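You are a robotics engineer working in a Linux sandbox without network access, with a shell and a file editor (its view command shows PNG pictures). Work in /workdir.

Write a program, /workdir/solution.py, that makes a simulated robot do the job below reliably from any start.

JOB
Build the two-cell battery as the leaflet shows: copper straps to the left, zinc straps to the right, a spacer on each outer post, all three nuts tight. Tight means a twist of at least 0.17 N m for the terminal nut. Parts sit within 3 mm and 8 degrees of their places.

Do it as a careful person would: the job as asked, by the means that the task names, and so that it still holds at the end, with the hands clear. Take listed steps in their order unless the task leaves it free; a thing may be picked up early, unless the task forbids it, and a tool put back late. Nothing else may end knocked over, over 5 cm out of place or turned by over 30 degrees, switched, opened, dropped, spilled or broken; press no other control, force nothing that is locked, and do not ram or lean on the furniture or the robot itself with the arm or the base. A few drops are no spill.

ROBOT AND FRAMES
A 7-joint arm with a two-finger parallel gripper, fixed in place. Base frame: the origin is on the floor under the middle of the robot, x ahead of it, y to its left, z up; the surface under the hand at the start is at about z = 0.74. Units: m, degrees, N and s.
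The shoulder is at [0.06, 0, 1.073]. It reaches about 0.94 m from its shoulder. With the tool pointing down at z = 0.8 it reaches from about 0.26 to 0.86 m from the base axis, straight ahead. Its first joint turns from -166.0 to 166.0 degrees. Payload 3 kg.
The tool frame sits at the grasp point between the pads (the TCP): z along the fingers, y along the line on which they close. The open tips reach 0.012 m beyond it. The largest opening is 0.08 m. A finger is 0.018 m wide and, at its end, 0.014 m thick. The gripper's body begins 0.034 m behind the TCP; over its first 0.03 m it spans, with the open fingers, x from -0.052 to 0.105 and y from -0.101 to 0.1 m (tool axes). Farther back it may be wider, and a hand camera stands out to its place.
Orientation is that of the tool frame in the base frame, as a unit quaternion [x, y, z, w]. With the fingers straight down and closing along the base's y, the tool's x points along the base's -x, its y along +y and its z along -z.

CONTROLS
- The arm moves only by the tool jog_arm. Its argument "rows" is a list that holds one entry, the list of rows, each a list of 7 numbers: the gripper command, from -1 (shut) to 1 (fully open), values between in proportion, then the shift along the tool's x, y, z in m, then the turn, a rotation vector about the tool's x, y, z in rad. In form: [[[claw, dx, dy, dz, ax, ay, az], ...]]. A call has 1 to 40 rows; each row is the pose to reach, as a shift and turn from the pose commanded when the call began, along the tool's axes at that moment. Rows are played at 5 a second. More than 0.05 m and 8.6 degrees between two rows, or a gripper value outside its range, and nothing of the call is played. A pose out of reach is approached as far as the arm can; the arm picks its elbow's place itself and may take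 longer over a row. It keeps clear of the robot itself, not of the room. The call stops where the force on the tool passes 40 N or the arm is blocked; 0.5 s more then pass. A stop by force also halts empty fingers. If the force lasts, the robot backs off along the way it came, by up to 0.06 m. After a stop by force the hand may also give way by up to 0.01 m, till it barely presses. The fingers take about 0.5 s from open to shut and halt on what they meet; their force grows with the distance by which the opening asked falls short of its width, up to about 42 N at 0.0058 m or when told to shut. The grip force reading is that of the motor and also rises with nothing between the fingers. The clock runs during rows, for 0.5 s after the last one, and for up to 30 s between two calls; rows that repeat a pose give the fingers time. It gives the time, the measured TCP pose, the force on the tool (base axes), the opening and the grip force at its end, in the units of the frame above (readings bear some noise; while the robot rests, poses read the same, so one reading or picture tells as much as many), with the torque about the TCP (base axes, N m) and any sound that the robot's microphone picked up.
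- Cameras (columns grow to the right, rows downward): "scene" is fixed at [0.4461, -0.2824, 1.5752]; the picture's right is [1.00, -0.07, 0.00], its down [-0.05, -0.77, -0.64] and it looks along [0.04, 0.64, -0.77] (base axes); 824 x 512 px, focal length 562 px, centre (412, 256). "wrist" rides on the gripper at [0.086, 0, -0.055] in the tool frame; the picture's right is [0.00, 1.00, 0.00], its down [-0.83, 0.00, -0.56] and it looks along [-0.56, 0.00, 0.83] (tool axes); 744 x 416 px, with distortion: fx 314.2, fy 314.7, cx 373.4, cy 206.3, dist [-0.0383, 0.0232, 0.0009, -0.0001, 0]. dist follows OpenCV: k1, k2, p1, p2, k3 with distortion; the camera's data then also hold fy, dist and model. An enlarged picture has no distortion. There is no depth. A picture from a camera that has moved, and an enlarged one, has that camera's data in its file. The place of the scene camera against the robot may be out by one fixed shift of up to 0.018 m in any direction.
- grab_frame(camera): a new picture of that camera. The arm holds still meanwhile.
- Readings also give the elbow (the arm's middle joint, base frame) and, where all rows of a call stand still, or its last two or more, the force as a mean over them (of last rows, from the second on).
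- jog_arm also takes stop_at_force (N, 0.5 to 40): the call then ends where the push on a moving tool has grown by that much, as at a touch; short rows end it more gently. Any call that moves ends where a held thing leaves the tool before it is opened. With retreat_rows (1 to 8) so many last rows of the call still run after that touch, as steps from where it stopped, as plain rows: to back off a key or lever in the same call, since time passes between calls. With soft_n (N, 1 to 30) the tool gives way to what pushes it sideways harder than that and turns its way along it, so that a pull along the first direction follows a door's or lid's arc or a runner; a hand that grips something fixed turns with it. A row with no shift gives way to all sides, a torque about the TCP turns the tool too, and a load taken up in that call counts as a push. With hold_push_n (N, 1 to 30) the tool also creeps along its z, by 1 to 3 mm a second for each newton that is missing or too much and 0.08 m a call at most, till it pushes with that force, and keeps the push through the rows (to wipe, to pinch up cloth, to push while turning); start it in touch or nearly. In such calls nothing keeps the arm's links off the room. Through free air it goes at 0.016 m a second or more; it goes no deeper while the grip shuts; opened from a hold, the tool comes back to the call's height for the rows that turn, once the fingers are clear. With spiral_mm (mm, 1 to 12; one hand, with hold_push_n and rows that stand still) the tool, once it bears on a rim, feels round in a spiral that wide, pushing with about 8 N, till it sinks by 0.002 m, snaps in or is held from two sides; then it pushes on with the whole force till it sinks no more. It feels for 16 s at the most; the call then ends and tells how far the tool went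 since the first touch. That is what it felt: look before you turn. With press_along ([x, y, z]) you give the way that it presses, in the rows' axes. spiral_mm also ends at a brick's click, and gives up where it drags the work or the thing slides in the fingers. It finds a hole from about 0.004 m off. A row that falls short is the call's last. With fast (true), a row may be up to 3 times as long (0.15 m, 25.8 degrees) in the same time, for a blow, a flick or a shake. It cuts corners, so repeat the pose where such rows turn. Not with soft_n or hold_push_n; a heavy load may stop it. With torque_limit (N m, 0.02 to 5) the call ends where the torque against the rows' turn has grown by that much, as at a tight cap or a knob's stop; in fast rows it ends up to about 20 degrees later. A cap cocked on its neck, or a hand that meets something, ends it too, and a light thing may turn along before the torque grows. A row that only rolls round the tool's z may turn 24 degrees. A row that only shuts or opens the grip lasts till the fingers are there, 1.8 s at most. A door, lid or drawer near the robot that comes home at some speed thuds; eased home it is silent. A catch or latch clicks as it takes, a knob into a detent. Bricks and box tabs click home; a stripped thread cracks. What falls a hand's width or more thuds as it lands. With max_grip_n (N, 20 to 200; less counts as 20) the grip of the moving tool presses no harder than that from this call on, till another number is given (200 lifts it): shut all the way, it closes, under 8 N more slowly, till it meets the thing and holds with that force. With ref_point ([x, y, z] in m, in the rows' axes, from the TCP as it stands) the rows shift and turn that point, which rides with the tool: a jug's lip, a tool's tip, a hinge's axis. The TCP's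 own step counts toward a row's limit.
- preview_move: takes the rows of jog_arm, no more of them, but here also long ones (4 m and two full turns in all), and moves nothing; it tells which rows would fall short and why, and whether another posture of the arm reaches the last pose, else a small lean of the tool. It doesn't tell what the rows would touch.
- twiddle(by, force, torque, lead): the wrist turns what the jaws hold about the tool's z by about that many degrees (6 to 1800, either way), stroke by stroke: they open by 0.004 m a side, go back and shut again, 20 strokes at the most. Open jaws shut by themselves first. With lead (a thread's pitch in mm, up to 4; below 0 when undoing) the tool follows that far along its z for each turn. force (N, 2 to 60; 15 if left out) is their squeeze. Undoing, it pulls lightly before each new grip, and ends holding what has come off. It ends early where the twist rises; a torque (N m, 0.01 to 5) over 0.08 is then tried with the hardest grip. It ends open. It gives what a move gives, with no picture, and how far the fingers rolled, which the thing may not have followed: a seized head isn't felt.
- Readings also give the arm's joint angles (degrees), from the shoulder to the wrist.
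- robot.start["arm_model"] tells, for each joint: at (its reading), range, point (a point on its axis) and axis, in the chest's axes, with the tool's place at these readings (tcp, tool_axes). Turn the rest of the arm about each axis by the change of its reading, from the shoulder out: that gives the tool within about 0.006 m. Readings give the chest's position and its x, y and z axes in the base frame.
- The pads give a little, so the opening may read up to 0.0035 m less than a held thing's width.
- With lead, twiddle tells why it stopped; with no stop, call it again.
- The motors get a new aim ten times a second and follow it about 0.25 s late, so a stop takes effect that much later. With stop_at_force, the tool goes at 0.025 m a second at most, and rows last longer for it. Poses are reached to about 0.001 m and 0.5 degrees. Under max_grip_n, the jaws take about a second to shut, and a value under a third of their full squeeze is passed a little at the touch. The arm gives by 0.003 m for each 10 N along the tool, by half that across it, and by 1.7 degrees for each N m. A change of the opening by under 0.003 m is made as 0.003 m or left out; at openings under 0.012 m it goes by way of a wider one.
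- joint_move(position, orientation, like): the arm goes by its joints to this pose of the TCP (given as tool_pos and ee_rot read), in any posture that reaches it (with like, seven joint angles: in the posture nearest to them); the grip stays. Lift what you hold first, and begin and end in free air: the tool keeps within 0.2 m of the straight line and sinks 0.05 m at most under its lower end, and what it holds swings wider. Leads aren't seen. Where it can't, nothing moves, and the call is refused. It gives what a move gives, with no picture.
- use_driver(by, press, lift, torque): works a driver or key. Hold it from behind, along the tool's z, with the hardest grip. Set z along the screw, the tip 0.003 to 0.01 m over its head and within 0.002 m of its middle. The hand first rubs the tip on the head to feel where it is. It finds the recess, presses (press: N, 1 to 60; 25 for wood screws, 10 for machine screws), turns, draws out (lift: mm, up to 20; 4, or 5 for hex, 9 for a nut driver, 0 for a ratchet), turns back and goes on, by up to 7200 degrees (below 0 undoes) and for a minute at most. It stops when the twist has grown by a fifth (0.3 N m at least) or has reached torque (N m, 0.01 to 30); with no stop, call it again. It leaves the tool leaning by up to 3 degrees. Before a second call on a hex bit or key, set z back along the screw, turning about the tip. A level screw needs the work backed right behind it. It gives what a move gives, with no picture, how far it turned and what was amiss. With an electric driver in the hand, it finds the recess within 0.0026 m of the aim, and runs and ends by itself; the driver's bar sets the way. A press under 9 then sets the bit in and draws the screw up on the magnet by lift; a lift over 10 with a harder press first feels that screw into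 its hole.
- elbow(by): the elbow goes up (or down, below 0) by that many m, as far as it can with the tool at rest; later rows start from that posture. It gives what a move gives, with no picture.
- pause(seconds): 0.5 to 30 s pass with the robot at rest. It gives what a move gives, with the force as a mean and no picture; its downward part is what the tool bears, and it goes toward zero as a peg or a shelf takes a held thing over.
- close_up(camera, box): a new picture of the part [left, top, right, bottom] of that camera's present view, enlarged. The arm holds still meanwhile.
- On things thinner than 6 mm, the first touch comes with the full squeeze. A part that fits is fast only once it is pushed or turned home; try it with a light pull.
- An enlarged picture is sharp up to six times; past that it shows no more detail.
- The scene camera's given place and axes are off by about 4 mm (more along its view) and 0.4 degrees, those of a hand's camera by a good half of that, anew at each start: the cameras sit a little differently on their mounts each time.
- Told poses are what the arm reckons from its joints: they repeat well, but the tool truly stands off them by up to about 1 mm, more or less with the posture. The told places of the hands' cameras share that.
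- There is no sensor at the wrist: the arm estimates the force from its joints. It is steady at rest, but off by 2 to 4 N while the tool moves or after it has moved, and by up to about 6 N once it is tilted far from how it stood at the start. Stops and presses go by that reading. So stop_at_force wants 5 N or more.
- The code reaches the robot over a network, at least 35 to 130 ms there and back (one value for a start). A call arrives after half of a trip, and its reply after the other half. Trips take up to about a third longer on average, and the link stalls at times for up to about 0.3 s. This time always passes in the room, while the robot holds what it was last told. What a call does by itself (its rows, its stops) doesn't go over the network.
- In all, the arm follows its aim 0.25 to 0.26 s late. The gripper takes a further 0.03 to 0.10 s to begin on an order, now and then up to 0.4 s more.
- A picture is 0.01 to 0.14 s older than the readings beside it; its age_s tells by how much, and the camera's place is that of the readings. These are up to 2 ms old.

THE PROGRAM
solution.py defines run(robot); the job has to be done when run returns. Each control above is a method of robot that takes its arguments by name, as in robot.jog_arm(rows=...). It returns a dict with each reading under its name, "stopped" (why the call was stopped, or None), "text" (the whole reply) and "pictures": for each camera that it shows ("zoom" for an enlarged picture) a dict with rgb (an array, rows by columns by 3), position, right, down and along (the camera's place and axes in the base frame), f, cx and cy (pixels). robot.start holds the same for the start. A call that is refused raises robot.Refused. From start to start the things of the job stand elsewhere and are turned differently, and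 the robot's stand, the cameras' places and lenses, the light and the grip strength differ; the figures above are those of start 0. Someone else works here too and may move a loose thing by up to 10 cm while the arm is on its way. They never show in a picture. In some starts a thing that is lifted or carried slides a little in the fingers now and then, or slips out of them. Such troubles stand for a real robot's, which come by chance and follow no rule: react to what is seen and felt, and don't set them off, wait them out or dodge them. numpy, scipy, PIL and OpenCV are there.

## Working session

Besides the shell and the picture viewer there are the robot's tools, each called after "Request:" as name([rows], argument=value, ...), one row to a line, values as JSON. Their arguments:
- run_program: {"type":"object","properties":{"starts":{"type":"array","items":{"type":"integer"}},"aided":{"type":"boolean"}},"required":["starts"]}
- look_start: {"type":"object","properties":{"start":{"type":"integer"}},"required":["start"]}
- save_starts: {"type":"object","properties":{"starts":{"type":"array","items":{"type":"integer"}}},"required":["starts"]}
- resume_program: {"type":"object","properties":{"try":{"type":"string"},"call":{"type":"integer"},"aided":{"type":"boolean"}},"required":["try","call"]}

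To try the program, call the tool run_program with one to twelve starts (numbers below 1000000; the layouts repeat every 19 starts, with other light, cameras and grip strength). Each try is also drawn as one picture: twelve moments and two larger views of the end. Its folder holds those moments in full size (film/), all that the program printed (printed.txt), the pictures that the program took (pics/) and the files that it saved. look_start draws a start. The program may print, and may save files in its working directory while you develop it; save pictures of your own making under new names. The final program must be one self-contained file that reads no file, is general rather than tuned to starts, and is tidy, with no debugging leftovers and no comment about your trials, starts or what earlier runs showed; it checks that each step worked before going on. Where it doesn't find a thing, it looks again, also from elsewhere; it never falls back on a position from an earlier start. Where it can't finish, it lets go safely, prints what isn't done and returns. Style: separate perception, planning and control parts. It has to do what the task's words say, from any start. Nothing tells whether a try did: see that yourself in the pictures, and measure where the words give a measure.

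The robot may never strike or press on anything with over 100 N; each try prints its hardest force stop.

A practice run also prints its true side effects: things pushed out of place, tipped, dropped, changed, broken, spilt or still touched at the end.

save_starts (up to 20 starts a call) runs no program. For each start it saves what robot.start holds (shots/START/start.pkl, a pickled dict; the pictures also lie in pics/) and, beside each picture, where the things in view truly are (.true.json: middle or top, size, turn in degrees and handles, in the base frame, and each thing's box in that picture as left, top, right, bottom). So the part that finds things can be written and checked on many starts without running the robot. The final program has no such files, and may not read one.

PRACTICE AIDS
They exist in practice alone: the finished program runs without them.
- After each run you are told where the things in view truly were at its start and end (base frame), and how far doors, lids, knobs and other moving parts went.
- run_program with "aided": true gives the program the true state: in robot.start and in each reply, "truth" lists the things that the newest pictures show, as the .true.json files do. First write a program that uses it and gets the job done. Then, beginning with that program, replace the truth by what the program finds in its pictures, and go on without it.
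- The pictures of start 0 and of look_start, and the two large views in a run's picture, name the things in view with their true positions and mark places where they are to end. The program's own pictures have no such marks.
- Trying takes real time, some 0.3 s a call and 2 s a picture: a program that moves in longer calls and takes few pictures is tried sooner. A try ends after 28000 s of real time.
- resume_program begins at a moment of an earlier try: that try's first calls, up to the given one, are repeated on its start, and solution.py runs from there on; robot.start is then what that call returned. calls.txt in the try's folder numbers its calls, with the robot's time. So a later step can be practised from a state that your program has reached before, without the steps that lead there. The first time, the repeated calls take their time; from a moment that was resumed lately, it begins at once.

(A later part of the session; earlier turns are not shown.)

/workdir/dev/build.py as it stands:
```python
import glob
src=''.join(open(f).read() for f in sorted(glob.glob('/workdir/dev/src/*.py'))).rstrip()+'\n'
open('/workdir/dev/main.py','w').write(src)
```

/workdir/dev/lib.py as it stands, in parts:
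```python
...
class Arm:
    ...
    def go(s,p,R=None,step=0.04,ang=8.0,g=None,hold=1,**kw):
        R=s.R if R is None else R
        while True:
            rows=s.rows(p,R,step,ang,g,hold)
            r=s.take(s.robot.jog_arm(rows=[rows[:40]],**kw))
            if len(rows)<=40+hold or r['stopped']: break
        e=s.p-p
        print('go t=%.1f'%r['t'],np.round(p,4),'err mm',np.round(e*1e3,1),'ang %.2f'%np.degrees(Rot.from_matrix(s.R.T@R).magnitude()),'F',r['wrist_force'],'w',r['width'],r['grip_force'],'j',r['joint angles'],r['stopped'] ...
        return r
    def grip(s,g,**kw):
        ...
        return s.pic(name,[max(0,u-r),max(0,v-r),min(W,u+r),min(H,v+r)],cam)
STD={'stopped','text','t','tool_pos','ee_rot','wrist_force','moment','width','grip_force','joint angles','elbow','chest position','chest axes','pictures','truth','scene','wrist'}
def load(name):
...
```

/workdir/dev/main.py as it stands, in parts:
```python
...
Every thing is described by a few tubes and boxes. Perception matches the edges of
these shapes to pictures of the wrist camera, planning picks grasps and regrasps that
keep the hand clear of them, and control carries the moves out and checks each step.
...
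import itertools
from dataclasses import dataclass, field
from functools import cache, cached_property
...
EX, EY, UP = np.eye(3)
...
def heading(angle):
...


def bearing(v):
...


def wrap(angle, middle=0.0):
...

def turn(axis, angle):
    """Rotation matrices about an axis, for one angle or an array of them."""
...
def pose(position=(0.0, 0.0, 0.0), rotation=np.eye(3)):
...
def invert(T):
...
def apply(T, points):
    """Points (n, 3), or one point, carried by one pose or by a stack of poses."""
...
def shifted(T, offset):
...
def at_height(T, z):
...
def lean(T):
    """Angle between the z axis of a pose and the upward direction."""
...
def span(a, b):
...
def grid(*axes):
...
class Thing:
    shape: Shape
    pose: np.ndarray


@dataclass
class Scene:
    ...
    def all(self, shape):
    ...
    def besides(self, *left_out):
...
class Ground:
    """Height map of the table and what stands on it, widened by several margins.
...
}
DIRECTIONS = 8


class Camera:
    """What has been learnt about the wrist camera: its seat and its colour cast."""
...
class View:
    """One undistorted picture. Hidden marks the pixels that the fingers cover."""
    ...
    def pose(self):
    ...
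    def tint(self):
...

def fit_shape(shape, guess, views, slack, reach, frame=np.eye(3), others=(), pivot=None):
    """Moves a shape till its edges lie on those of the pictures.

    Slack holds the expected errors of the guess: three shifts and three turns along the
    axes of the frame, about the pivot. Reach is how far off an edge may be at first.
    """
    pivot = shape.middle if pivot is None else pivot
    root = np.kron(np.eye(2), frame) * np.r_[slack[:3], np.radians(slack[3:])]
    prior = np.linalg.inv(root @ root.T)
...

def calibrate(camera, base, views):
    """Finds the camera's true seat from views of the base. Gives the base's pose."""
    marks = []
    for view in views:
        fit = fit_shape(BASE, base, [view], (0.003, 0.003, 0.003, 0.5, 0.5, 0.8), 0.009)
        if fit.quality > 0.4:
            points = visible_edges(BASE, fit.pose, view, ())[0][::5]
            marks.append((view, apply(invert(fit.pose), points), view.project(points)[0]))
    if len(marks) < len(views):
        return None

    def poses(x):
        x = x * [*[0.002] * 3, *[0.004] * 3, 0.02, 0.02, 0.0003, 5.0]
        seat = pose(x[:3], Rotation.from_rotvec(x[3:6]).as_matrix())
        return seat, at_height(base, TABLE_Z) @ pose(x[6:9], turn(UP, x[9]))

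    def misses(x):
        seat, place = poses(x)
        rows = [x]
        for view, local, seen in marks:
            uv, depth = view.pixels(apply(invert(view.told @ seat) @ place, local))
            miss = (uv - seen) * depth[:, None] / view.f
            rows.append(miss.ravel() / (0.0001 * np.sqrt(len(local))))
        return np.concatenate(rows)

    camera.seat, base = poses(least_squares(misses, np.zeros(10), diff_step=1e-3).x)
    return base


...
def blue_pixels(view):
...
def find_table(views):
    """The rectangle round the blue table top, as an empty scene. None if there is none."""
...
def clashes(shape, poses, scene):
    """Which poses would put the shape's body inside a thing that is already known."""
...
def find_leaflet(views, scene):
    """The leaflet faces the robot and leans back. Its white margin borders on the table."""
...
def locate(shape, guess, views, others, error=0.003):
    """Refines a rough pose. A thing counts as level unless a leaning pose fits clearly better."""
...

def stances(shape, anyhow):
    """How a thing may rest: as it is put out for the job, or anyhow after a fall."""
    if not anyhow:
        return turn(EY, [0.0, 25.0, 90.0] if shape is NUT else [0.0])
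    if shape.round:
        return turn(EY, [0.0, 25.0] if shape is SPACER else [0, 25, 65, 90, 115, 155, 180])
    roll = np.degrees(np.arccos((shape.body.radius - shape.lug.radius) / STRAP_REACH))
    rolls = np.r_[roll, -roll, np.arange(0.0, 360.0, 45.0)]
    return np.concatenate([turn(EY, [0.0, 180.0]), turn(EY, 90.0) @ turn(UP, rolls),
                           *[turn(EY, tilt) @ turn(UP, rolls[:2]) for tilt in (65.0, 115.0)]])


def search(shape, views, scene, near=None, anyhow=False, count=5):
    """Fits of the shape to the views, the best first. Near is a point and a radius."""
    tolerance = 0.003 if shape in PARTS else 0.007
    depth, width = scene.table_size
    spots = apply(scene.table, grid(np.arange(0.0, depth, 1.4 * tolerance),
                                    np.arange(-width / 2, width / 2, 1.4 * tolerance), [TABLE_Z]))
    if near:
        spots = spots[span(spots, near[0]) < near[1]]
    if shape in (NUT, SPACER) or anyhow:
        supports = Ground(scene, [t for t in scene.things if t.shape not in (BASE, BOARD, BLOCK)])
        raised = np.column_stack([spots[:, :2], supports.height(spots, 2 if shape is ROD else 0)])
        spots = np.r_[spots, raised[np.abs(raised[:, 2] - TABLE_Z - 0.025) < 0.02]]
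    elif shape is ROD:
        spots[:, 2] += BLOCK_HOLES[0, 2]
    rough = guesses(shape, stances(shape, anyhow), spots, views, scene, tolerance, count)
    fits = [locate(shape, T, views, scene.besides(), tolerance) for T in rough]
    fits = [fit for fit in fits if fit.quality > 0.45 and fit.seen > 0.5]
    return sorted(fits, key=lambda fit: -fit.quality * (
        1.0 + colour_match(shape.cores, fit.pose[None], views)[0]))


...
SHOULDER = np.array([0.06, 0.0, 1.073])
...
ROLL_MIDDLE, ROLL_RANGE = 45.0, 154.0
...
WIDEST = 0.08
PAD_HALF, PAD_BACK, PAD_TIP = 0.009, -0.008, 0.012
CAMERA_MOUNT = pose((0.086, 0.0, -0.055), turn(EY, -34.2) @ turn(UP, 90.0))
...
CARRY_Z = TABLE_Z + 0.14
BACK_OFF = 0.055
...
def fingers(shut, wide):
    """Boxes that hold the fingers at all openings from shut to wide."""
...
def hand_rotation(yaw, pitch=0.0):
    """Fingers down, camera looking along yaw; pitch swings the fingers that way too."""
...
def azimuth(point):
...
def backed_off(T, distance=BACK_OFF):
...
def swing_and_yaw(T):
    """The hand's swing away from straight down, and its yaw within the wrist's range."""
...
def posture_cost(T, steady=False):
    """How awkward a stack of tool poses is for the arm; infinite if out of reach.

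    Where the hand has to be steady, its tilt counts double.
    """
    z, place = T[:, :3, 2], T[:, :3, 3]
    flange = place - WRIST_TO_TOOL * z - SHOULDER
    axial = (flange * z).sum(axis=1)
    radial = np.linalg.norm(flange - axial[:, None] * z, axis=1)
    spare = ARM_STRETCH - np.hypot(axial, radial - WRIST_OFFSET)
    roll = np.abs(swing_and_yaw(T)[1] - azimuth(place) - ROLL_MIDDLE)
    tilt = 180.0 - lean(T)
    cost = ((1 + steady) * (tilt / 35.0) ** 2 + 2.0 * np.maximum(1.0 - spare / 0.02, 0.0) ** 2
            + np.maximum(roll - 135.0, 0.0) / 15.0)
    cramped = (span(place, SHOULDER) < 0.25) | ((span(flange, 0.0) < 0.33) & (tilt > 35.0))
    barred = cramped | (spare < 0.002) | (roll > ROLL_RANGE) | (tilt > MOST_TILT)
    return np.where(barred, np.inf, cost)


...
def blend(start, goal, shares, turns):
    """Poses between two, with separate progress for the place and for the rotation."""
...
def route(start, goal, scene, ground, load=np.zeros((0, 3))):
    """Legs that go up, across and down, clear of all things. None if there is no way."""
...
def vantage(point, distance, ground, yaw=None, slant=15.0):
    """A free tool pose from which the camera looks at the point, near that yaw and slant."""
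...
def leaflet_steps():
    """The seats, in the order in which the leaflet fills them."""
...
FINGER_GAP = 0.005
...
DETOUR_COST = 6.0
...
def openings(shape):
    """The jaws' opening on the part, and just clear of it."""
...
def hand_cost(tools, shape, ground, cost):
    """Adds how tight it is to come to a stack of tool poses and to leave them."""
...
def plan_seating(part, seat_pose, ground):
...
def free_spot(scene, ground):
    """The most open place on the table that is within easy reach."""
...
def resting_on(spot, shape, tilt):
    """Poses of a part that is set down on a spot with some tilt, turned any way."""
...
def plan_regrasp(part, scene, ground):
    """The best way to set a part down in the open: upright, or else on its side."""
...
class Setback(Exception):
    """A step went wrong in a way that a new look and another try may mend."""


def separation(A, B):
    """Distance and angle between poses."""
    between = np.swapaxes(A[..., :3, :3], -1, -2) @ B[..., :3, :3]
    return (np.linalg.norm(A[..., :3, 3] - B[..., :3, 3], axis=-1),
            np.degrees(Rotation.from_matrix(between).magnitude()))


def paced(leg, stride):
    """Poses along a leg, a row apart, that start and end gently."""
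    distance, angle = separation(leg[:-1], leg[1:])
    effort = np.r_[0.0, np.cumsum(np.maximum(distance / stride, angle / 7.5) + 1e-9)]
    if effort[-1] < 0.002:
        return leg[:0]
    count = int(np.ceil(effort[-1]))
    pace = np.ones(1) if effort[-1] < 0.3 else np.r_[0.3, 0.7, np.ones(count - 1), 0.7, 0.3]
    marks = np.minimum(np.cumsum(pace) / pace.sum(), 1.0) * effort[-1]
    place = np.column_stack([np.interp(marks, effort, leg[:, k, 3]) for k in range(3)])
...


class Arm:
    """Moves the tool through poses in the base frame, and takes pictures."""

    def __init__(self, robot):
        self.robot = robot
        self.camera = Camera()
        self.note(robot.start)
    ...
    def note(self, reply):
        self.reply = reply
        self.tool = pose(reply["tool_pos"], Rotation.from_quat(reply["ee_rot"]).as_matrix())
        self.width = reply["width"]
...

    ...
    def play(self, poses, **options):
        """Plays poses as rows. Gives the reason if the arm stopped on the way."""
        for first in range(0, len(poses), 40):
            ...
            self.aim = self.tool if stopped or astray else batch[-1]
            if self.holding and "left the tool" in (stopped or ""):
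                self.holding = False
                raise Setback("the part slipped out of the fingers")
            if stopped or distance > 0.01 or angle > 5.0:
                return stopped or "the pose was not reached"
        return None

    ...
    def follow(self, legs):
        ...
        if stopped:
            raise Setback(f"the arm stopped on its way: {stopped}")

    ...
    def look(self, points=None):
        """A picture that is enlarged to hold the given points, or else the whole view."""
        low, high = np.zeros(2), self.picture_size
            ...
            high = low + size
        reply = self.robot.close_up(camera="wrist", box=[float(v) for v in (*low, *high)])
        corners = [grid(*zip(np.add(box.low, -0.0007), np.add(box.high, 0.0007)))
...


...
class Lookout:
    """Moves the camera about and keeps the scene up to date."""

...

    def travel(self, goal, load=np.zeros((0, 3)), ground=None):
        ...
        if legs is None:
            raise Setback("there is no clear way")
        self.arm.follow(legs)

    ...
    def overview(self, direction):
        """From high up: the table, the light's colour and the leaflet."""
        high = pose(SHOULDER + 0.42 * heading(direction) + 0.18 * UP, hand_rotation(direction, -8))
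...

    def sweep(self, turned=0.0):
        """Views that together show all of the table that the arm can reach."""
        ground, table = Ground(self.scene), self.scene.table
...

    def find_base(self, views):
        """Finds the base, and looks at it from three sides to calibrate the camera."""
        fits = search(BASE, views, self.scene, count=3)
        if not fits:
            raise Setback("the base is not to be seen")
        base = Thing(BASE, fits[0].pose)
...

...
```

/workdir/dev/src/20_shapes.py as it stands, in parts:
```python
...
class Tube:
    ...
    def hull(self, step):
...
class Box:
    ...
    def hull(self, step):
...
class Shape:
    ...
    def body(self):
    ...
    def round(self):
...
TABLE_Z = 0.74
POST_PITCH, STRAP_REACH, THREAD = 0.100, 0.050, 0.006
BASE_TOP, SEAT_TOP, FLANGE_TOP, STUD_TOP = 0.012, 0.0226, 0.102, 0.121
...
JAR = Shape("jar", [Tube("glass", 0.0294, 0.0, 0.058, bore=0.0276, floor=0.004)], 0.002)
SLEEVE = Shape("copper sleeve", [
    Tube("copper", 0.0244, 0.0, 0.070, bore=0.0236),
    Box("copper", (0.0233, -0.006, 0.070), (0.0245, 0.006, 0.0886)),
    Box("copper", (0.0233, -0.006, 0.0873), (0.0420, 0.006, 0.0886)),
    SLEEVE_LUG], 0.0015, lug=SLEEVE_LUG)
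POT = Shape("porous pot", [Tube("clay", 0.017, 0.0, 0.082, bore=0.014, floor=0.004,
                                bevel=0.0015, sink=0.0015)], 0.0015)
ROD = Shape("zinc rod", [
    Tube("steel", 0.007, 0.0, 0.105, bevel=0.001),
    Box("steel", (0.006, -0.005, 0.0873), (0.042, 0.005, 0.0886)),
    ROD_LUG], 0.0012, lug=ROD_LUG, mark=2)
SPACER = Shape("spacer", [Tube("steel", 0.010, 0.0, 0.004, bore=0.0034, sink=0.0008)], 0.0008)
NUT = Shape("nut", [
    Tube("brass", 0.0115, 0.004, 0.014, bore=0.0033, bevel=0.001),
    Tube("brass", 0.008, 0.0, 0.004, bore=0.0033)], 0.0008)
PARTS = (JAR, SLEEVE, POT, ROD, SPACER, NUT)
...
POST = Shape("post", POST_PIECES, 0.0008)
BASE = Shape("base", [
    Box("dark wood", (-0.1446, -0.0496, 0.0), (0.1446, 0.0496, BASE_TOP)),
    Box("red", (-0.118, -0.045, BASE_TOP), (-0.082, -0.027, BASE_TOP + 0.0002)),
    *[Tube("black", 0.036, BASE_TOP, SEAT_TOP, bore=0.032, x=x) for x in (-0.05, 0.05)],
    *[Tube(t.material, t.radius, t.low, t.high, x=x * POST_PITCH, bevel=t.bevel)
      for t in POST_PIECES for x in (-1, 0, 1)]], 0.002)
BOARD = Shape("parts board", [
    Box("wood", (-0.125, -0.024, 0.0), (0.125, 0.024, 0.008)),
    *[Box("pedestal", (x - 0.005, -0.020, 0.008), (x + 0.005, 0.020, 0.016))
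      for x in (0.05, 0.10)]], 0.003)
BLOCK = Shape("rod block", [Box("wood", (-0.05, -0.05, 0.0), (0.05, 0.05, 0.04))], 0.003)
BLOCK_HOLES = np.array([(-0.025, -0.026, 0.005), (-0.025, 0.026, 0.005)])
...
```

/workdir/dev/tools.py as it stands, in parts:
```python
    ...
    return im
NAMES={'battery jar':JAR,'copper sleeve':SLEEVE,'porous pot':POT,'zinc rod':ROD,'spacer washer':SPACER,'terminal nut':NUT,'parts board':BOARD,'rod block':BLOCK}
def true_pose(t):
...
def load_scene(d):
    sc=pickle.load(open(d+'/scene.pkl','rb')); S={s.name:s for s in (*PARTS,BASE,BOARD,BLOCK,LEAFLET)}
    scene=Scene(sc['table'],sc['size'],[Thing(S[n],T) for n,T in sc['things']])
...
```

```bash
cd /workdir; cat > dev/src/50_arm.py <<'E'
# ======================================================================================
# Control: the arm and its camera
# ======================================================================================

TOUCH, GRIP, FIRM_GRIP = 8.0, 22.0, 40.0


class Setback(Exception):
    """A step went wrong in a way that a new look and another try may mend."""


class Stuck(Exception):
    """The job cannot go on."""


def separation(A, B):
    """Distance and angle between poses."""
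    between = np.swapaxes(A[..., :3, :3], -1, -2) @ B[..., :3, :3]
    return (np.linalg.norm(A[..., :3, 3] - B[..., :3, 3], axis=-1),
            np.degrees(Rotation.from_matrix(between).magnitude()))


def paced(leg, stride):
    """Poses along a leg, a row apart, that start and end gently."""
    distance, angle = separation(leg[:-1], leg[1:])
    effort = np.r_[0.0, np.cumsum(np.maximum(distance / stride, angle / 7.0) + 1e-9)]
    if effort[-1] < 0.002:
        return leg[:0]
    count = int(np.ceil(effort[-1]))
    pace = np.ones(1) if effort[-1] < 0.3 else np.r_[0.3, 0.7, np.ones(count - 1), 0.7, 0.3]
    marks = np.minimum(np.cumsum(pace) / pace.sum(), 1.0) * effort[-1]
    place = np.column_stack([np.interp(marks, effort, leg[:, k, 3]) for k in range(3)])
    return pose(place, Slerp(effort, Rotation.from_matrix(leg[:, :3, :3]))(marks).as_matrix())


class Arm:
    """Moves the tool through poses in the base frame, and takes pictures.

    Tool is the measured pose, aim the commanded one, load the held part in the tool's frame.
    """

    def __init__(self, robot):
        self.robot = robot
        self.camera = Camera()
        self.note(robot.start)
        self.aim = self.tool
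        self.opening = WIDEST
        self.load = None
        lens = robot.start["pictures"]["wrist"]
        self.lens = lens["f"], np.array([lens["cx"], lens["cy"]])
        self.picture_size = np.array(lens["rgb"].shape[1::-1])

    def note(self, reply):
        self.tool = pose(reply["tool_pos"], Rotation.from_quat(reply["ee_rot"]).as_matrix())
        self.width = reply["width"]
        return reply["stopped"]

    def rows(self, poses):
        relative = invert(self.aim) @ poses
        claw = np.full(len(poses), np.clip(2.0 * self.opening / WIDEST - 1.0, -1.0, 1.0))
        turns = Rotation.from_matrix(relative[:, :3, :3]).as_rotvec()
        return [np.column_stack([claw, relative[:, :3, 3], turns]).tolist()]

    def grasps(self, shape):
        return abs(self.width - openings(shape)[0]) < 0.004

    def play(self, poses, **options):
        """Plays poses as rows. Gives the reason if the arm stopped on the way."""
        while len(poses):
            count = np.argmax(np.r_[separation(self.aim, poses[:40])[1] > 120.0, True])
            batch, poses = poses[:count], poses[count:]
            stopped = self.note(self.robot.jog_arm(rows=self.rows(batch), **options))
            distance, angle = separation(self.tool, batch[-1])
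            astray = distance > 0.002 or angle > 1.5
            self.aim = self.tool if stopped or astray else batch[-1]
            if self.load and ("left the tool" in (stopped or "") or not self.grasps(self.load.shape)):
                self.load = None
                raise Setback("the part slipped out of the fingers")
            if stopped or distance > 0.01 or angle > 5.0:
                return stopped or "the pose was not reached"
        return None

    def move(self, goal, stride=0.03, **options):
        return self.play(paced(np.array([self.aim, goal]), stride), **options)

    def feel(self, goal):
        """Moves slowly, and stops at a touch."""
        return self.move(goal, stride=0.005, stop_at_force=TOUCH)

    def follow(self, legs):
        up, across, down = legs
        rows = np.concatenate([paced(up, 0.02), paced(across, 0.035), paced(down, 0.025)])
        stopped = self.play(rows)
        if stopped:
            raise Setback(f"the arm stopped on its way: {stopped}")

    def open(self, opening):
        self.opening, self.load = opening, None
        self.play(self.aim[None])

    def shut(self, force):
        self.opening = 0.0
        self.play(self.aim[None], max_grip_n=force)

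    def twiddle(self, angle, torque):
        """Runs a nut down its thread. Tells whether the twist rose to the torque."""
        stopped = self.note(self.robot.twiddle(by=angle, force=15.0, torque=torque,
                                               lead=1000 * np.sign(angle) * THREAD_LEAD))
        self.aim, self.opening = self.tool, self.width
        return "torque asked for" in (stopped or "")

    def look(self, points=None):
        """A picture that is enlarged to hold the given points, or else the whole view."""
        low, high = np.zeros(2), self.picture_size
        if points is not None:
            local = apply(invert(self.tool @ CAMERA_MOUNT), points)
            uv = local[:, :2] / np.maximum(local[:, 2:], 0.01) * self.lens[0] + self.lens[1]
            uv = np.clip(uv, 0, self.picture_size)
            size = np.clip(np.ptp(uv, axis=0) + 40, self.picture_size / 6, self.picture_size)
            low = np.clip((uv.min(axis=0) + uv.max(axis=0) - size) / 2, 0, high - size)
            high = low + size
        reply = self.robot.close_up(camera="wrist", box=[float(v) for v in (*low, *high)])
        corners = [grid(*zip(np.add(box.low, -0.0007), np.add(box.high, 0.0007)))
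                   for box in fingers(self.width, self.width)]
        return View(reply["pictures"]["zoom"], self.camera, [apply(self.tool, c) for c in corners])


E
cat > dev/src/60_lookout.py <<'E'
# ======================================================================================
# Control: keeping track of the scene
# ======================================================================================

KIT = {BLOCK: 1, BOARD: 1, SLEEVE: 2, POT: 2, ROD: 2, NUT: 3, SPACER: 2, JAR: 2}


class Lookout:
    """Moves the camera about and keeps the scene up to date."""

    def __init__(self, arm):
        self.arm = arm
        self.scene = None
        self.base = None

    def travel(self, goal, ground=None):
        load = self.arm.load
        points = apply(load.pose, load.shape.hull) if load else np.zeros((0, 3))
        legs = route(self.arm.aim, goal, self.scene, ground or Ground(self.scene), points)
        if legs is None:
            raise Setback("there is no clear way")
        self.arm.follow(legs)

    def views_of(self, points, distance, yaws):
        """Whole views of some points, from those sides that the arm can get to."""
        ground, views = Ground(self.scene), []
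        self.arm.opening = WIDEST
        for point, yaw in zip(points, yaws):
            goal = vantage(point, distance, ground, yaw)
            if goal is not None:
                with suppress(Setback):
                    self.travel(goal, ground)
                    views.append(self.arm.look())
        return views

    def sweep(self, turned=0.0):
        """Views that together show all of the table that the arm can reach."""
        table, side = self.scene.table, 0.27 * self.scene.table_size[1]
        points = [(x, y * side, TABLE_Z + 0.02) for x, y in (
            (0.15, -1), (0.15, 0), (0.15, 1), (0.38, 1), (0.38, 0), (0.38, -1))]
        return self.views_of(apply(table, points), 0.36, [bearing(table[:3, 0]) + turned] * 6)

    def overview(self, direction):
        """From high up: the table, the light's colour and the leaflet."""
        high = pose(SHOULDER + 0.42 * heading(direction) + 0.18 * UP, hand_rotation(direction, -8))
        shares = np.linspace(0.0, 1.0, 20)
        self.arm.play(paced(blend(self.arm.aim, high, shares, shares), 0.04))
        view = self.arm.look()
        self.arm.camera.cast = np.median(view.tint[blue_pixels(view)], axis=0)
        scene = find_table([view])
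        leaflet = scene and scene.table_size.min() > 0.5 and find_leaflet([view], scene)
        if leaflet:
            scene.things.append(leaflet)
            self.scene = scene

    def find_base(self, views):
        """Finds the base, and looks at it from three sides to calibrate the camera."""
        fits = search(BASE, views, self.scene, count=3)
        if not fits:
            return []
        base, more = Thing(BASE, fits[0].pose, settled=True), []
        ground = Ground(replace(self.scene, things=[*self.scene.things, base]))
        middle = base.pose[:3, 3]
        for turned in (-85.0, 0.0, 85.0):
            with suppress(Setback):
                self.travel(pose(middle + 0.23 * UP, hand_rotation(azimuth(middle) + turned)), ground)
                more.append(self.arm.look())
        base.pose = calibrate(self.arm.camera, base.pose, more)
        if base.pose is not None:
            self.scene.things.append(base)
            self.base = base
        return more

    def missing(self):
        return {shape: count - len(self.scene.all(shape)) for shape, count in KIT.items()
                if count > len(self.scene.all(shape))}

    def review(self, views, near=None):
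        """Drops what the views show to be gone, and searches them for what is missing."""
        scene = self.scene
        for thing in [t for t in scene.things if t.shape in KIT and not t.settled]:
            fit = locate(thing.shape, thing.pose, views, scene.besides(thing))
            if fit.seen > 0.6 and fit.quality < FAIR:
                scene.things.remove(thing)
            elif fit.seen > 0.6:
                thing.pose = fit.pose
        for anyhow in (False, True):
            for shape, count in self.missing().items():
                for fit in search(shape, views, scene, near, anyhow and shape in PARTS, count + 3):
                    if count and not clashes(shape, fit.pose[None], scene)[0]:
                        scene.things.append(Thing(shape, fit.pose))
                        count -= 1

    def survey(self):
        """Finds the table, the base and all the parts."""
        table = find_table([View(self.arm.robot.start["pictures"]["scene"], Camera())])
        middle = apply(table.table, table.table_size[0] / 2 * EX) if table else self.arm.aim[:3, 3]
        for turned in (0.0, -15.0, 15.0, -40.0, 40.0):
            if not self.scene:
                self.overview(azimuth(middle) + turned)
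        if not self.scene:
            raise Stuck("the table and the leaflet are not to be seen")
        self.take_stock()
        if not self.base:
            raise Stuck("the base is not to be seen")

    def take_stock(self):
        """Looks over the whole table, from other sides too while something is missing."""
        for turned in (0.0, 70.0, -60.0):
            views = self.sweep(turned)
            if views and not self.base:
                views += self.find_base(views)
            if views and self.base:
                self.review(views)
                if not self.missing():
                    return

    def look_around(self, point):
        """After trouble at some point: looks there, and all over if that isn't enough."""
        point = np.r_[point[:2], TABLE_Z + 0.02]
        views = self.views_of([point] * 2, 0.3, azimuth(point) + np.array([-30.0, 60.0]))
        if views:
            self.review(views, near=(point, 0.22))
        if self.missing():
            self.take_stock()

    def inspect(self, thing):
        """Takes a close look at a thing from where the hand is. Tells whether it is there."""
        view = self.arm.look(apply(thing.pose, thing.shape.hull))
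        fit = locate(thing.shape, thing.pose, [view], self.scene.besides(thing))
        if fit.quality > FAIR and fit.seen > 0.1:
            thing.pose = fit.pose
            return True
        return False

    def inspect_load(self, post=None):
        """Finds how the part sits in the fingers. Gives how far the post is off its place."""
        arm, load = self.arm, self.arm.load
        points = apply(arm.tool @ load.pose, load.shape.hull)
        if post is not None:
            points = np.r_[points, apply(post, POST.hull[POST.hull[:, 2] > FLANGE_TOP - 0.01])]
        view = arm.look(points)
        fit = locate_held(load.shape, arm.tool, load.pose, view, self.scene.besides())
        if fit.quality < FAIR:
            raise Setback("the part is not where it was gripped")
        load.pose = invert(arm.tool) @ fit.pose
        if post is None:
            return np.zeros(3)
        others = [*self.scene.besides(self.base), (load.shape, fit.pose)]
        fit = fit_shape(POST, post, [view], (0.0012, 0.0012, 0.0007, 0.05, 0.05, 0.01), 0.004,
                        others=others, pivot=STUD_TOP * UP)
        return apply(fit.pose, STUD_TOP * UP) - apply(post, STUD_TOP * UP) if (
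            fit.quality > FAIR) else np.zeros(3)


E
cat > dev/src/70_job.py <<'E'
# ======================================================================================
# Control: the job
# ======================================================================================

TRIES = 10
TIGHT = 0.28


class Builder:
    """Fills the seats one after another, and checks each before it goes on."""

    def __init__(self, robot):
        self.arm = Arm(robot)
        self.lookout = Lookout(self.arm)
        self.todo = leaflet_steps()
        self.focus = self.arm.aim[:3, 3]

    @property
    def scene(self):
        return self.lookout.scene

    def build(self):
        self.lookout.survey()
        while self.todo:
            seat = self.todo[0]
            part = self.persist(seat, lambda: self.fill(seat))
            if seat.shape is NUT:
                self.persist(seat, lambda: self.tighten(part, seat))
            self.todo.pop(0)

    def persist(self, seat, step):
        """Repeats a step till it gives a result, and recovers from its setbacks."""
        for _ in range(TRIES):
            try:
                result = step()
                if result:
                    return result
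            except Setback as setback:
                print(f"{seat.name}: {setback}")
                self.free_hand()
                self.lookout.look_around(self.focus)
        raise Stuck(f"the {seat.name} did not work out")

    def fill(self, seat):
        """Brings a part to the seat, or on its way there. Gives the part once it sits."""
        transfer, direct = self.choose(seat)
        part = transfer.part
        if not self.pick(transfer):
            return None
        if not direct:
            self.put(transfer.target)
            return None
        part = self.put(transfer.target, seat)
        if not self.lookout.inspect(part):
            raise Setback("the part is not on its seat")
        part.settled = sits(part, seat, self.lookout.base.pose)
        return part if part.settled else None

    def choose(self, seat):
        """The easiest transfer for a seat, and whether it goes straight there."""
        target = shifted(self.lookout.base.pose @ seat.pose, seat.early * UP)
        options = []
        for part in [thing for thing in self.scene.all(seat.shape) if not thing.settled]:
            ground = Ground(self.scene, [part])
            options.append((plan_seating(part, target, ground), True))
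            if options[-1][0].cost > DETOUR_COST and not part.regrasped:
                options.append((plan_regrasp(part, self.scene, ground), False))
        options = [option for option in options if np.isfinite(option[0].cost)]
        if not options:
            raise Setback("there is none within reach")
        return min(options, key=lambda option: option[0].cost)

    def pick(self, transfer):
        """Grips the part. Gives False if a close look shows that it needs a new plan."""
        arm, part = self.arm, transfer.part
        self.focus, planned = part.pose[:3, 3], part.pose @ transfer.grip
        arm.opening = WIDEST
        self.lookout.travel(backed_off(planned))
        if not self.lookout.inspect(part):
            self.scene.things.remove(part)
            raise Setback("the part is no longer there")
        grasp = part.pose @ transfer.grip
        distance, angle = separation(planned, grasp)
        if distance > 0.005 or angle > 8.0:
            return False
        arm.opening = openings(part.shape)[1]
        arm.play(np.array([backed_off(grasp)] * 3))
        if arm.feel(grasp):
            raise Setback("the hand met something on its way to the part")
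        arm.shut(FIRM_GRIP if part.shape is ROD else GRIP)
        if not arm.grasps(part.shape):
            raise Setback("the fingers missed the part")
        self.scene.things.remove(part)
        arm.load = Thing(part.shape, invert(transfer.grip))
        return True

    def put(self, target, seat=None):
        """Carries the held part to the target and lets go of it there."""
        arm, load = self.arm, self.arm.load
        post = None
        if seat and seat.post is not None:
            post = self.lookout.base.pose @ pose(seat.post * EX)

        def raised(lift):
            return shifted(target, lift * UP) @ invert(load.pose)

        clear = CARRY_Z - apply(target, load.shape.hull)[:, 2].min()
        try:
            self.lookout.travel(raised(clear))
            for _ in range(3):
                self.lookout.inspect_load()
                arm.move(raised(clear))
                if post is not None:
                    hole = load.shape.lug.low if load.shape.lug else 0.0
                    over = TABLE_Z + STUD_TOP + 0.005 - target[2, 3] - hole
                    if arm.feel(raised(over)):
                        arm.move(raised(clear))
                        continue
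                    offset = self.lookout.inspect_load(post)
                    post, target = shifted(post, offset), shifted(target, offset)
                    arm.move(raised(over))
                arm.feel(raised(0.0))
                if arm.tool[2, 3] - raised(0.0)[2, 3] < 0.0025:
                    return self.release(target)
                arm.move(shifted(arm.aim, (raised(clear)[2, 3] - arm.aim[2, 3]) * UP), stride=0.01)
            raise Setback("the part does not go down")
        finally:
            self.focus = arm.tool[:3, 3]

    def release(self, place):
        arm, part = self.arm, Thing(self.arm.load.shape, place)
        self.scene.things.append(part)
        arm.open(openings(part.shape)[1])
        arm.feel(backed_off(arm.aim, 0.03))
        arm.opening = WIDEST
        arm.move(backed_off(arm.aim, BACK_OFF - 0.03))
        return part

    def tighten(self, nut, seat):
        """Runs the nut down. Tells whether it is tight and has come down on the straps."""
        arm, home = self.arm, self.lookout.base.pose @ seat.pose
        self.focus = home[:3, 3]
        grasp = plan_twiddle(nut, Ground(self.scene, [nut]))
        arm.opening = openings(NUT)[1]
        self.lookout.travel(backed_off(grasp, 0.03))
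        if arm.feel(grasp):
            raise Setback("the hand met something on its way to the nut")
        risen = arm.twiddle(1800.0, TIGHT)
        nut.pose = shifted(nut.pose, (arm.tool[2, 3] - grasp[2, 3]) * UP)
        arm.feel(backed_off(arm.aim, 0.03))
        if not self.lookout.inspect(nut):
            raise Setback("the nut is not to be seen")
        return risen and abs(nut.pose[2, 3] - home[2, 3]) < 0.0025

    def free_hand(self):
        """Sets down what the hand holds, and draws the hand away from everything."""
        arm = self.arm
        if arm.load:
            with suppress(Setback):
                self.put(plan_set_down(arm.load, self.scene))
        if not arm.load:
            arm.open(min(arm.width + 2 * FINGER_GAP, WIDEST))
            arm.feel(backed_off(arm.aim, 0.03))

    def withdraw(self):
        if self.scene:
            self.free_hand()
            self.arm.move(at_height(self.arm.aim, max(self.arm.aim[2, 3], TABLE_Z + 0.25)))


def run(robot):
    builder = Builder(robot)
    try:
        builder.build()
    except (Stuck, robot.Refused) as trouble:
        print(f"Stopped: {trouble}")
    builder.withdraw()
    if builder.todo:
        print("Not done:", ", ".join(seat.name for seat in builder.todo))
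    else:
        print("The battery is built and its three nuts are tight.")
E
rm dev/src/60_job.py
cat >> dev/src/45_grasps.py <<'E'
def plan_set_down(load, scene):
    """Where in the open a part can be set down as the hand holds it now."""
    ground = Ground(scene)
    spot = free_spot(scene, ground)
    targets = np.concatenate([resting_on(spot, load.shape, tilt) for tilt in (0.0, 90.0, -90.0)])
    tools = targets @ invert(load.pose)
    cost = hand_cost(tools, load.shape, ground, posture_cost(tools)) + lean(targets) / 10.0
    return targets[cost.argmin()]


def plan_twiddle(nut, ground):
    """The upright grip on a nut that sits on its stud, with room for the wrist to turn."""
    top = apply(nut.pose, NUT.body.high * UP)
    return pose(top + (PAD_TIP - 0.009) * UP, hand_rotation(azimuth(top) + ROLL_MIDDLE))


def sits(part, seat, base):
    """Whether a part is on its seat, well within what the job allows."""
    off = invert(base @ seat.pose) @ part.pose
    play = part.shape.lug is None and seat.post is not None
    aside = span(apply(off, [np.zeros(3), 2 * part.shape.middle]), 0.0).max()
    height = off[2, 3] - (THREAD if part.shape is NUT else 0.0)
    yaw = bearing(off[:3, 0]) if part.shape.lug else 0.0
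    return bool(aside < (0.003 if play else 0.0023) and abs(height) < 0.003
                and lean(off) < 6.0 and abs(yaw) < 5.0)


E
python - <<'E'
p='/workdir/dev/src/10_geometry.py'; s=open(p).read()
s=s.replace("from dataclasses import dataclass, field","from contextlib import suppress\nfrom dataclasses import dataclass, field, replace")
open(p,'w').write(s)
p='/workdir/dev/src/20_shapes.py'; s=open(p).read()
s=s.replace("POST_PITCH, STRAP_REACH, THREAD = 0.100, 0.050, 0.006","POST_PITCH, STRAP_REACH = 0.100, 0.050\nTHREAD, THREAD_LEAD = 0.006, 0.001")
open(p,'w').write(s)
p='/workdir/dev/src/25_scene.py'; s=open(p).read()
s=s.replace("""    shape: Shape
    pose: np.ndarray
""","""    shape: Shape
    pose: np.ndarray
    settled: bool = False
    regrasped: bool = False
""")
open(p,'w').write(s)
p='/workdir/dev/src/30_vision.py'; s=open(p).read()
s=s.replace("DIRECTIONS = 8\n","DIRECTIONS = 8\nFAIR = 0.48\n")
s=s.replace('''def calibrate(camera, base, views):
    """Finds the camera's true seat from views of the base. Gives the base's pose."""
''','''def calibrate(camera, base, views, rounds=2):
    """Finds the camera's true seat from views of the base. Gives the base's pose, or None."""
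''').replace("if len(marks) < len(views):","if len(marks) < 3:").replace('''diff_step=1e-3).x)
    return base
''','''diff_step=1e-3).x)
    return base if rounds == 1 else calibrate(camera, base, views, rounds - 1)
''')
open(p,'w').write(s)
p='/workdir/dev/src/35_search.py'; s=open(p).read()
s=s.replace('''def stances(''','''def locate_held(shape, tool, hold, view, others):
    """Refines a part's pose in the fingers. It can slide and turn, but only along the pads."""
    fits = []
    for shift, angle in ((0.002, 4.0), (0.005, 12.0)):
        slack = (shift, 0.0005, 1.3 * shift, 0.7, angle, 1.5 * angle)
        fits.append(fit_shape(shape, tool @ hold, [view], slack, 4 * shift, tool[:3, :3], others,
                              pivot=invert(hold)[:3, 3]))
        if fits[-1].quality > 0.62:
            break
    return max(fits, key=lambda fit: fit.quality)


def stances(''')
s=s.replace("fit.quality > 0.45 and fit.seen","fit.quality > FAIR and fit.seen")
open(p,'w').write(s)
p='/workdir/dev/src/40_planning.py'; s=open(p).read()
s=s.replace("+ np.maximum(roll - 135.0, 0.0) / 15.0)","+ 0.2 * (roll / ROLL_RANGE) ** 2 + np.maximum(roll - 135.0, 0.0) / 15.0)")
open(p,'w').write(s)
E
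cat > dev/harness.py <<'E'
"""Development wrapper: logs calls, saves views, logs fits against the truth."""
import sys,time,pickle,cv2,numpy as np,os,resource,traceback
sys.path.insert(0,'/workdir/dev')
cv2.setNumThreads(1)
np.set_printoptions(precision=4,suppress=True,linewidth=200)
OUT=sys.stdout
class Spy:
    def __init__(s,robot): s.r=robot; s.start=robot.start; s.Refused=robot.Refused; s.n=0; s.last=robot.start; s.truth=robot.start.get('truth'); s.t=robot.start['t']
    def __getattr__(s,name):
        f=getattr(s.r,name)
        def call(**kw):
            r=f(**kw); s.n+=1
            if 'tool_pos' in r: s.last=r
            if r.get('truth'): s.truth=r['truth']
            if name not in('close_up','preview_move'):
                o={k:v for k,v in kw.items() if k!='rows'}
                extra={k:v for k,v in r.items() if k not in STD}
                print('#%d %s n=%d %s t=%.0f p=%s F=%s w=%.4f j=%s %s %s'%(s.n,name[:3],len(kw.get('rows',[[]])[0]),o or '',r['t'],r['tool_pos'],r['wrist_force'],r['width'],[round(j) for j in r['joint angles']],'STOP '+r['stopped'] if r['stopped'] else '',extra or ''))
            return r
        return call
STD={'stopped','text','t','tool_pos','ee_rot','wrist_force','moment','width','grip_force','joint angles','elbow','chest position','chest axes','pictures','truth','scene','wrist','mean force',"joints allow a turn about the tool's z of"}
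TN={'jar':'battery jar','copper sleeve':'copper sleeve','porous pot':'porous pot','zinc rod':'zinc rod','spacer':'spacer washer','nut':'terminal nut','parts board':'parts board','rod block':'rod block','leaflet':'leaflet'}
def mm(v): return '['+' '.join('%.1f'%(1000*x) for x in v)+']'
def setup(M,robot):
    sys.stdout=open('log.txt','w',buffering=1)
    spy=Spy(robot); look=M.Arm.look; count=[0]
    def logged(self,points=None):
        v=look(self,points); v.name='v%03d'%count[0]; count[0]+=1
        cv2.imwrite(v.name+'.png',v.rgb[:,:,::-1],[cv2.IMWRITE_PNG_COMPRESSION,1])
        pickle.dump(dict(position=v.told[:3,3],right=v.told[:3,0],down=v.told[:3,1],along=v.told[:3,2],f=v.f,cx=v.centre[0]+.5,cy=v.centre[1]+.5,tp=self.tool[:3,3],tR=self.tool[:3,:3],w=self.width,truth=spy.truth,seat=self.camera.seat,cast=self.camera.cast),open(v.name+'.pkl','wb'))
        print('#%d look %s f=%.0f'%(spy.n,v.name,v.f)); return v
    M.Arm.look=logged
    def versus(shape,T):
        c=[t for t in spy.truth or [] if t['name']==TN.get(shape.name)]
        if not c: return ''
        P=M.apply(T,shape.hull); mid=(P.min(0)+P.max(0))/2
        if shape.lug and M.lean(T)<10: mid=M.apply(T,(shape.hull.min(0)+shape.hull.max(0))/2)
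        t=min(c,key=lambda t:np.linalg.norm(mid-t['centre']))
        s='TRUTH d=%s tilt %s'%(mm(mid-t['centre']),t['tilt'])
        if shape.lug: s+=' dyaw %.1f'%M.wrap(M.bearing(T[:3,0])-t['yaw']-(180 if shape is M.SLEEVE else 0))
        return s
    depth=[0]; fits=[]
    def traced(name):
        f=getattr(M,name)
        def g(*a,**k):
            depth[0]+=1
            try: r=f(*a,**k)
            finally: depth[0]-=1
            if depth[0]==0:
                shape=a[0]
                if name=='search':
                    print('  search',shape.name,'anyhow' if len(a)>4 and a[4] else '',' | '.join('q%.2f s%.1f %s l%.0f %s'%(x.quality,x.seen,x.pose[:3,3].round(3),M.lean(x.pose),versus(shape,x.pose)) for x in r[:5]))
                elif name!='calibrate':
                    guess,views=(a[1]@a[2],[a[3]]) if name=='locate_held' else (a[1],a[2])
                    d=M.invert(guess)@r.pose
                    fits.append((name,shape.name,[v.name for v in views],guess,r.pose,r.quality,r.seen,[(s.name,T) for s,T in (k.get('others') or (a[-1] if name!='fit_shape' else []))]))
                    pickle.dump(fits,open('fits.pkl','wb'))
                    print('  %s %s q%.2f s%.2f moved %s rot %s lean %.1f %s'%(name,shape.name,r.quality,r.seen,mm(M.apply(r.pose,shape.middle)-M.apply(guess,shape.middle)),np.degrees(M.Rotation.from_matrix(d[:3,:3]).as_rotvec()).round(1),M.lean(r.pose),versus(shape,r.pose)))
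            return r
        setattr(M,name,g)
    for n in('search','locate','locate_held','fit_shape','calibrate'): traced(n)
    choose=M.Builder.choose
    def chosen(self,seat):
        sc=self.scene
        pickle.dump(dict(table=sc.table,size=sc.table_size,things=[(t.shape.name,t.pose) for t in sc.things],settled=[t.settled for t in sc.things],seat=self.arm.camera.seat,cast=self.arm.camera.cast),open('scene.pkl' if not os.path.exists('scene.pkl') else 'scene_%d.pkl'%spy.n,'wb'))
        out=choose(self,seat); t,direct=out; a,b=t.part.pose@t.grip,t.target@t.grip
        print('== %s %s cost %.1f depth %.4f off %.4f tilt %.0f/%.0f roll %.0f/%.0f r %.2f at %s  [%s]'%(seat.name,'direct' if direct else 'STAGE',t.cost,t.part.shape.body.high-t.grip[2,3]+.012,M.span(t.grip[:3,3],0),180-M.lean(a),180-M.lean(b),*[M.swing_and_yaw(x)[1]-M.azimuth(x[:3,3]) for x in (a,b)],M.span(a[:3,3],M.SHOULDER),t.part.pose[:3,3].round(3),usage()))
        return out
    M.Builder.choose=chosen
    sits=M.sits
    def sat(part,seat,base):
        r=sits(part,seat,base); off=M.invert(base@seat.pose)@part.pose
        print('  SITS' if r else '  NOT SEATED',seat.name,mm(off[:3,3]),'lean %.1f yaw %.1f'%(M.lean(off),M.bearing(off[:3,0]) if part.shape.lug else 0)); return r
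    M.sits=sat
    def say(*a):
        print('!!',*a); print(*a,file=OUT)
    M.print=say
    return spy
T0=time.time()
def usage():
    u=resource.getrusage(resource.RUSAGE_SELF); return 'real %.0f cpu %.0f s %.0f MB'%(time.time()-T0,u.ru_utime+u.ru_stime,u.ru_maxrss/1024)
def run(M,robot):
    spy=setup(M,robot)
    try: M.run(spy)
    except Exception:
        traceback.print_exc(file=sys.stdout); raise
    finally: print('END',usage()); print(usage(),'sim',spy.last['t'],file=OUT)
E
cat > solution.py <<'E'
import sys; sys.path.insert(0,'/workdir/dev')
import harness, main
def run(robot): harness.run(main,robot)
E
python dev/build.py; python -c "
import sys; sys.path.insert(0,'dev'); import main; print([ (s.name,s.pose[:3,3].round(3).tolist(),s.post,round(main.bearing(s.pose[:3,0]))) for s in main.leaflet_steps()])"; python -m pyflakes dev/main.py 2>&1 | head
```

```text
[('left jar', [-0.05, 0.0, 0.012], None, 90), ('right jar', [0.05, 0.0, 0.012], None, 90), ('left copper sleeve', [-0.05, 0.0, 0.016], -0.1, 180), ('right copper sleeve', [0.05, 0.0, 0.016], 0.0, 180), ('left porous pot', [-0.05, 0.0, 0.016], None, 90), ('right porous pot', [0.05, 0.0, 0.016], None, 90), ('left spacer', [-0.1, 0.0, 0.106], -0.1, 0), ('right spacer', [0.1, 0.0, 0.102], 0.1, 0), ('left zinc rod', [-0.05, 0.0, 0.02], 0.0, 0), ('right zinc rod', [0.05, 0.0, 0.02], 0.1, 0), ('left nut', [-0.1, 0.0, 0.11], -0.1, 0), ('middle nut', [0.0, 0.0, 0.11], 0.0, 0), ('right nut', [0.1, 0.0, 0.11], 0.1, 0)]
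python3.13: No module named pyflakes
```

Request:
run_program(starts=[19,23], aided=true)

```text
start 19: the program ran to its end; ended at 537 s after 238 calls; force stops 0; side effects: none; picture: runs/011_start19/film.png
truly, at the start (base frame, m): battery jar middle [0.373, 0.368, 0.769], turned 110.0 degrees; copper sleeve middle [0.436, 0.467, 0.785], turned -138.0 degrees; porous pot middle [0.671, 0.38, 0.781], turned -132.0 degrees; zinc rod middle [0.751, 0.124, 0.797], turned -58.0 degrees; spacer washer middle [0.511, 0.155, 0.758], turned -46.0 degrees; battery jar middle [0.354, 0.496, 0.769], turned -52.0 degrees; copper sleeve middle [0.387, 0.617, 0.785], turned 36.0 degrees; porous pot middle [0.56, 0.009, 0.781], turned 111.0 degrees; zinc rod middle [0.795, 0.152, 0.797], turned -58.0 degrees; spacer washer middle [0.545, 0.118, 0.758], turned -46.0 degrees; terminal nut middle [0.451, 0.306, 0.747], turned 159.0 degrees; terminal nut middle [0.33, 0.309, 0.747], turned 9.0 degrees; terminal nut middle [0.503, 0.24, 0.747], turned 42.0 degrees; parts board middle [0.476, 0.191, 0.748], turned -46.0 degrees
truly, at the end (base frame, m): battery jar middle [0.6, 0.275, 0.781], turned 35.0 degrees; copper sleeve middle [0.587, 0.287, 0.801], turned -45.0 degrees; porous pot middle [0.601, 0.274, 0.797], turned 153.0 degrees; zinc rod middle [0.619, 0.256, 0.813], turned -45.0 degrees; spacer washer middle [0.635, 0.239, 0.844], turned -31.0 degrees; battery jar middle [0.529, 0.344, 0.781], turned -67.0 degrees; copper sleeve middle [0.517, 0.357, 0.801], turned -45.0 degrees; porous pot middle [0.529, 0.344, 0.797], turned -158.0 degrees; zinc rod middle [0.548, 0.326, 0.813], turned -45.0 degrees; spacer washer middle [0.493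, 0.381, 0.848], turned 0.0 degrees; terminal nut middle [0.451, 0.306, 0.747], turned 159.0 degrees; terminal nut middle [0.494, 0.38, 0.86], turned 56.0 degrees; terminal nut middle [0.503, 0.24, 0.747], turned 42.0 degrees; leaflet middle [0.721, 0.583, 0.873], turned -59.0 degrees; parts board middle [0.476, 0.191, 0.748], turned -46.0 degrees
left nut: there is no clear way
left nut: the arm stopped on its way: the pose was not reached
left nut: the arm stopped on its way: the pose was not reached
left nut: the arm stopped on its way: the pose was not reached
left nut: the arm stopped on its way: the pose was not reached
left nut: the arm stopped on its way: the pose was not reached
left nut: the arm stopped on its way: the pose was not reached
left nut: the arm stopped on its way: the pose was not reached
left nut: the arm stopped on its way: the pose was not reached
Stopped: the left nut did not work out
Not done: left nut, middle nut, right nut
real 824 cpu 66 s 338 MB sim 536.8

start 23: the program ran to its end; ended at 950 s after 433 calls; force stops 2, the hardest at 40 N; side effects: none; picture: runs/011_start23/film.png
truly, at the start (base frame, m): battery jar middle [0.545, 0.6, 0.769], turned -121.0 degrees; copper sleeve middle [0.308, 0.706, 0.785], turned 94.0 degrees; porous pot middle [0.779, 0.419, 0.781], turned -122.0 degrees; zinc rod middle [0.694, 0.298, 0.797], turned -53.0 degrees; spacer washer middle [0.54, 0.29, 0.758], turned -44.0 degrees; battery jar middle [0.26, 0.549, 0.769], turned -156.0 degrees; copper sleeve middle [0.439, 0.688, 0.785], turned 50.0 degrees; porous pot middle [0.578, 0.112, 0.781], turned 173.0 degrees; zinc rod middle [0.736, 0.329, 0.797], turned -53.0 degrees; spacer washer middle [0.575, 0.255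, 0.758], turned -44.0 degrees; terminal nut middle [0.36, 0.514, 0.747], turned -112.0 degrees; terminal nut middle [0.407, 0.476, 0.747], turned -3.0 degrees; terminal nut middle [0.482, 0.261, 0.747], turned -69.0 degrees; parts board middle [0.504, 0.325, 0.748], turned -44.0 degrees
truly, at the end (base frame, m): battery jar middle [0.599, 0.416, 0.781], turned -105.0 degrees; copper sleeve middle [0.516, 0.499, 0.801], turned -45.0 degrees; porous pot middle [0.6, 0.416, 0.797], turned 165.0 degrees; spacer washer middle [0.494, 0.544, 0.754], turned 56.0 degrees; battery jar middle [0.528, 0.487, 0.781], turned -170.0 degrees; copper sleeve middle [0.587, 0.429, 0.801], turned -46.0 degrees; porous pot middle [0.529, 0.486, 0.797], turned -112.0 degrees; spacer washer middle [0.389, 0.744, 0.742], turned -11.0 degrees; terminal nut middle [0.36, 0.514, 0.747], turned -112.0 degrees; terminal nut middle [0.407, 0.476, 0.747], turned -3.0 degrees; terminal nut middle [0.482, 0.261, 0.747], turned -69.0 degrees; parts board middle [0.504, 0.325, 0.748], turned -44.0 degrees; rod block middle [0.715, 0.314, 0.76], turned -53.0 degrees; leaflet middle [0.719, 0.748, 0.873], turned -53.0 degrees
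truly, parts that move: lab balance side door slides from 0 (shut) to 108 (open) mm: 0 at the start, 0 to 0 on the way, 0 at the end
right copper sleeve: the part does not go down
left spacer: the part is not where it was gripped
left spacer: the part does not go down
left spacer: the fingers missed the part
left spacer: the part is not on its seat
left spacer: the part is no longer there
left spacer: the part does not go down
left spacer: the part does not go down
left spacer: the part does not go down
left spacer: the part is not on its seat
left spacer: there is none within reach
Stopped: the left spacer did not work out
Not done: left spacer, right spacer, left zinc rod, right zinc rod, left nut, middle nut, right nut
real 1588 cpu 137 s 333 MB sim 950.0
```

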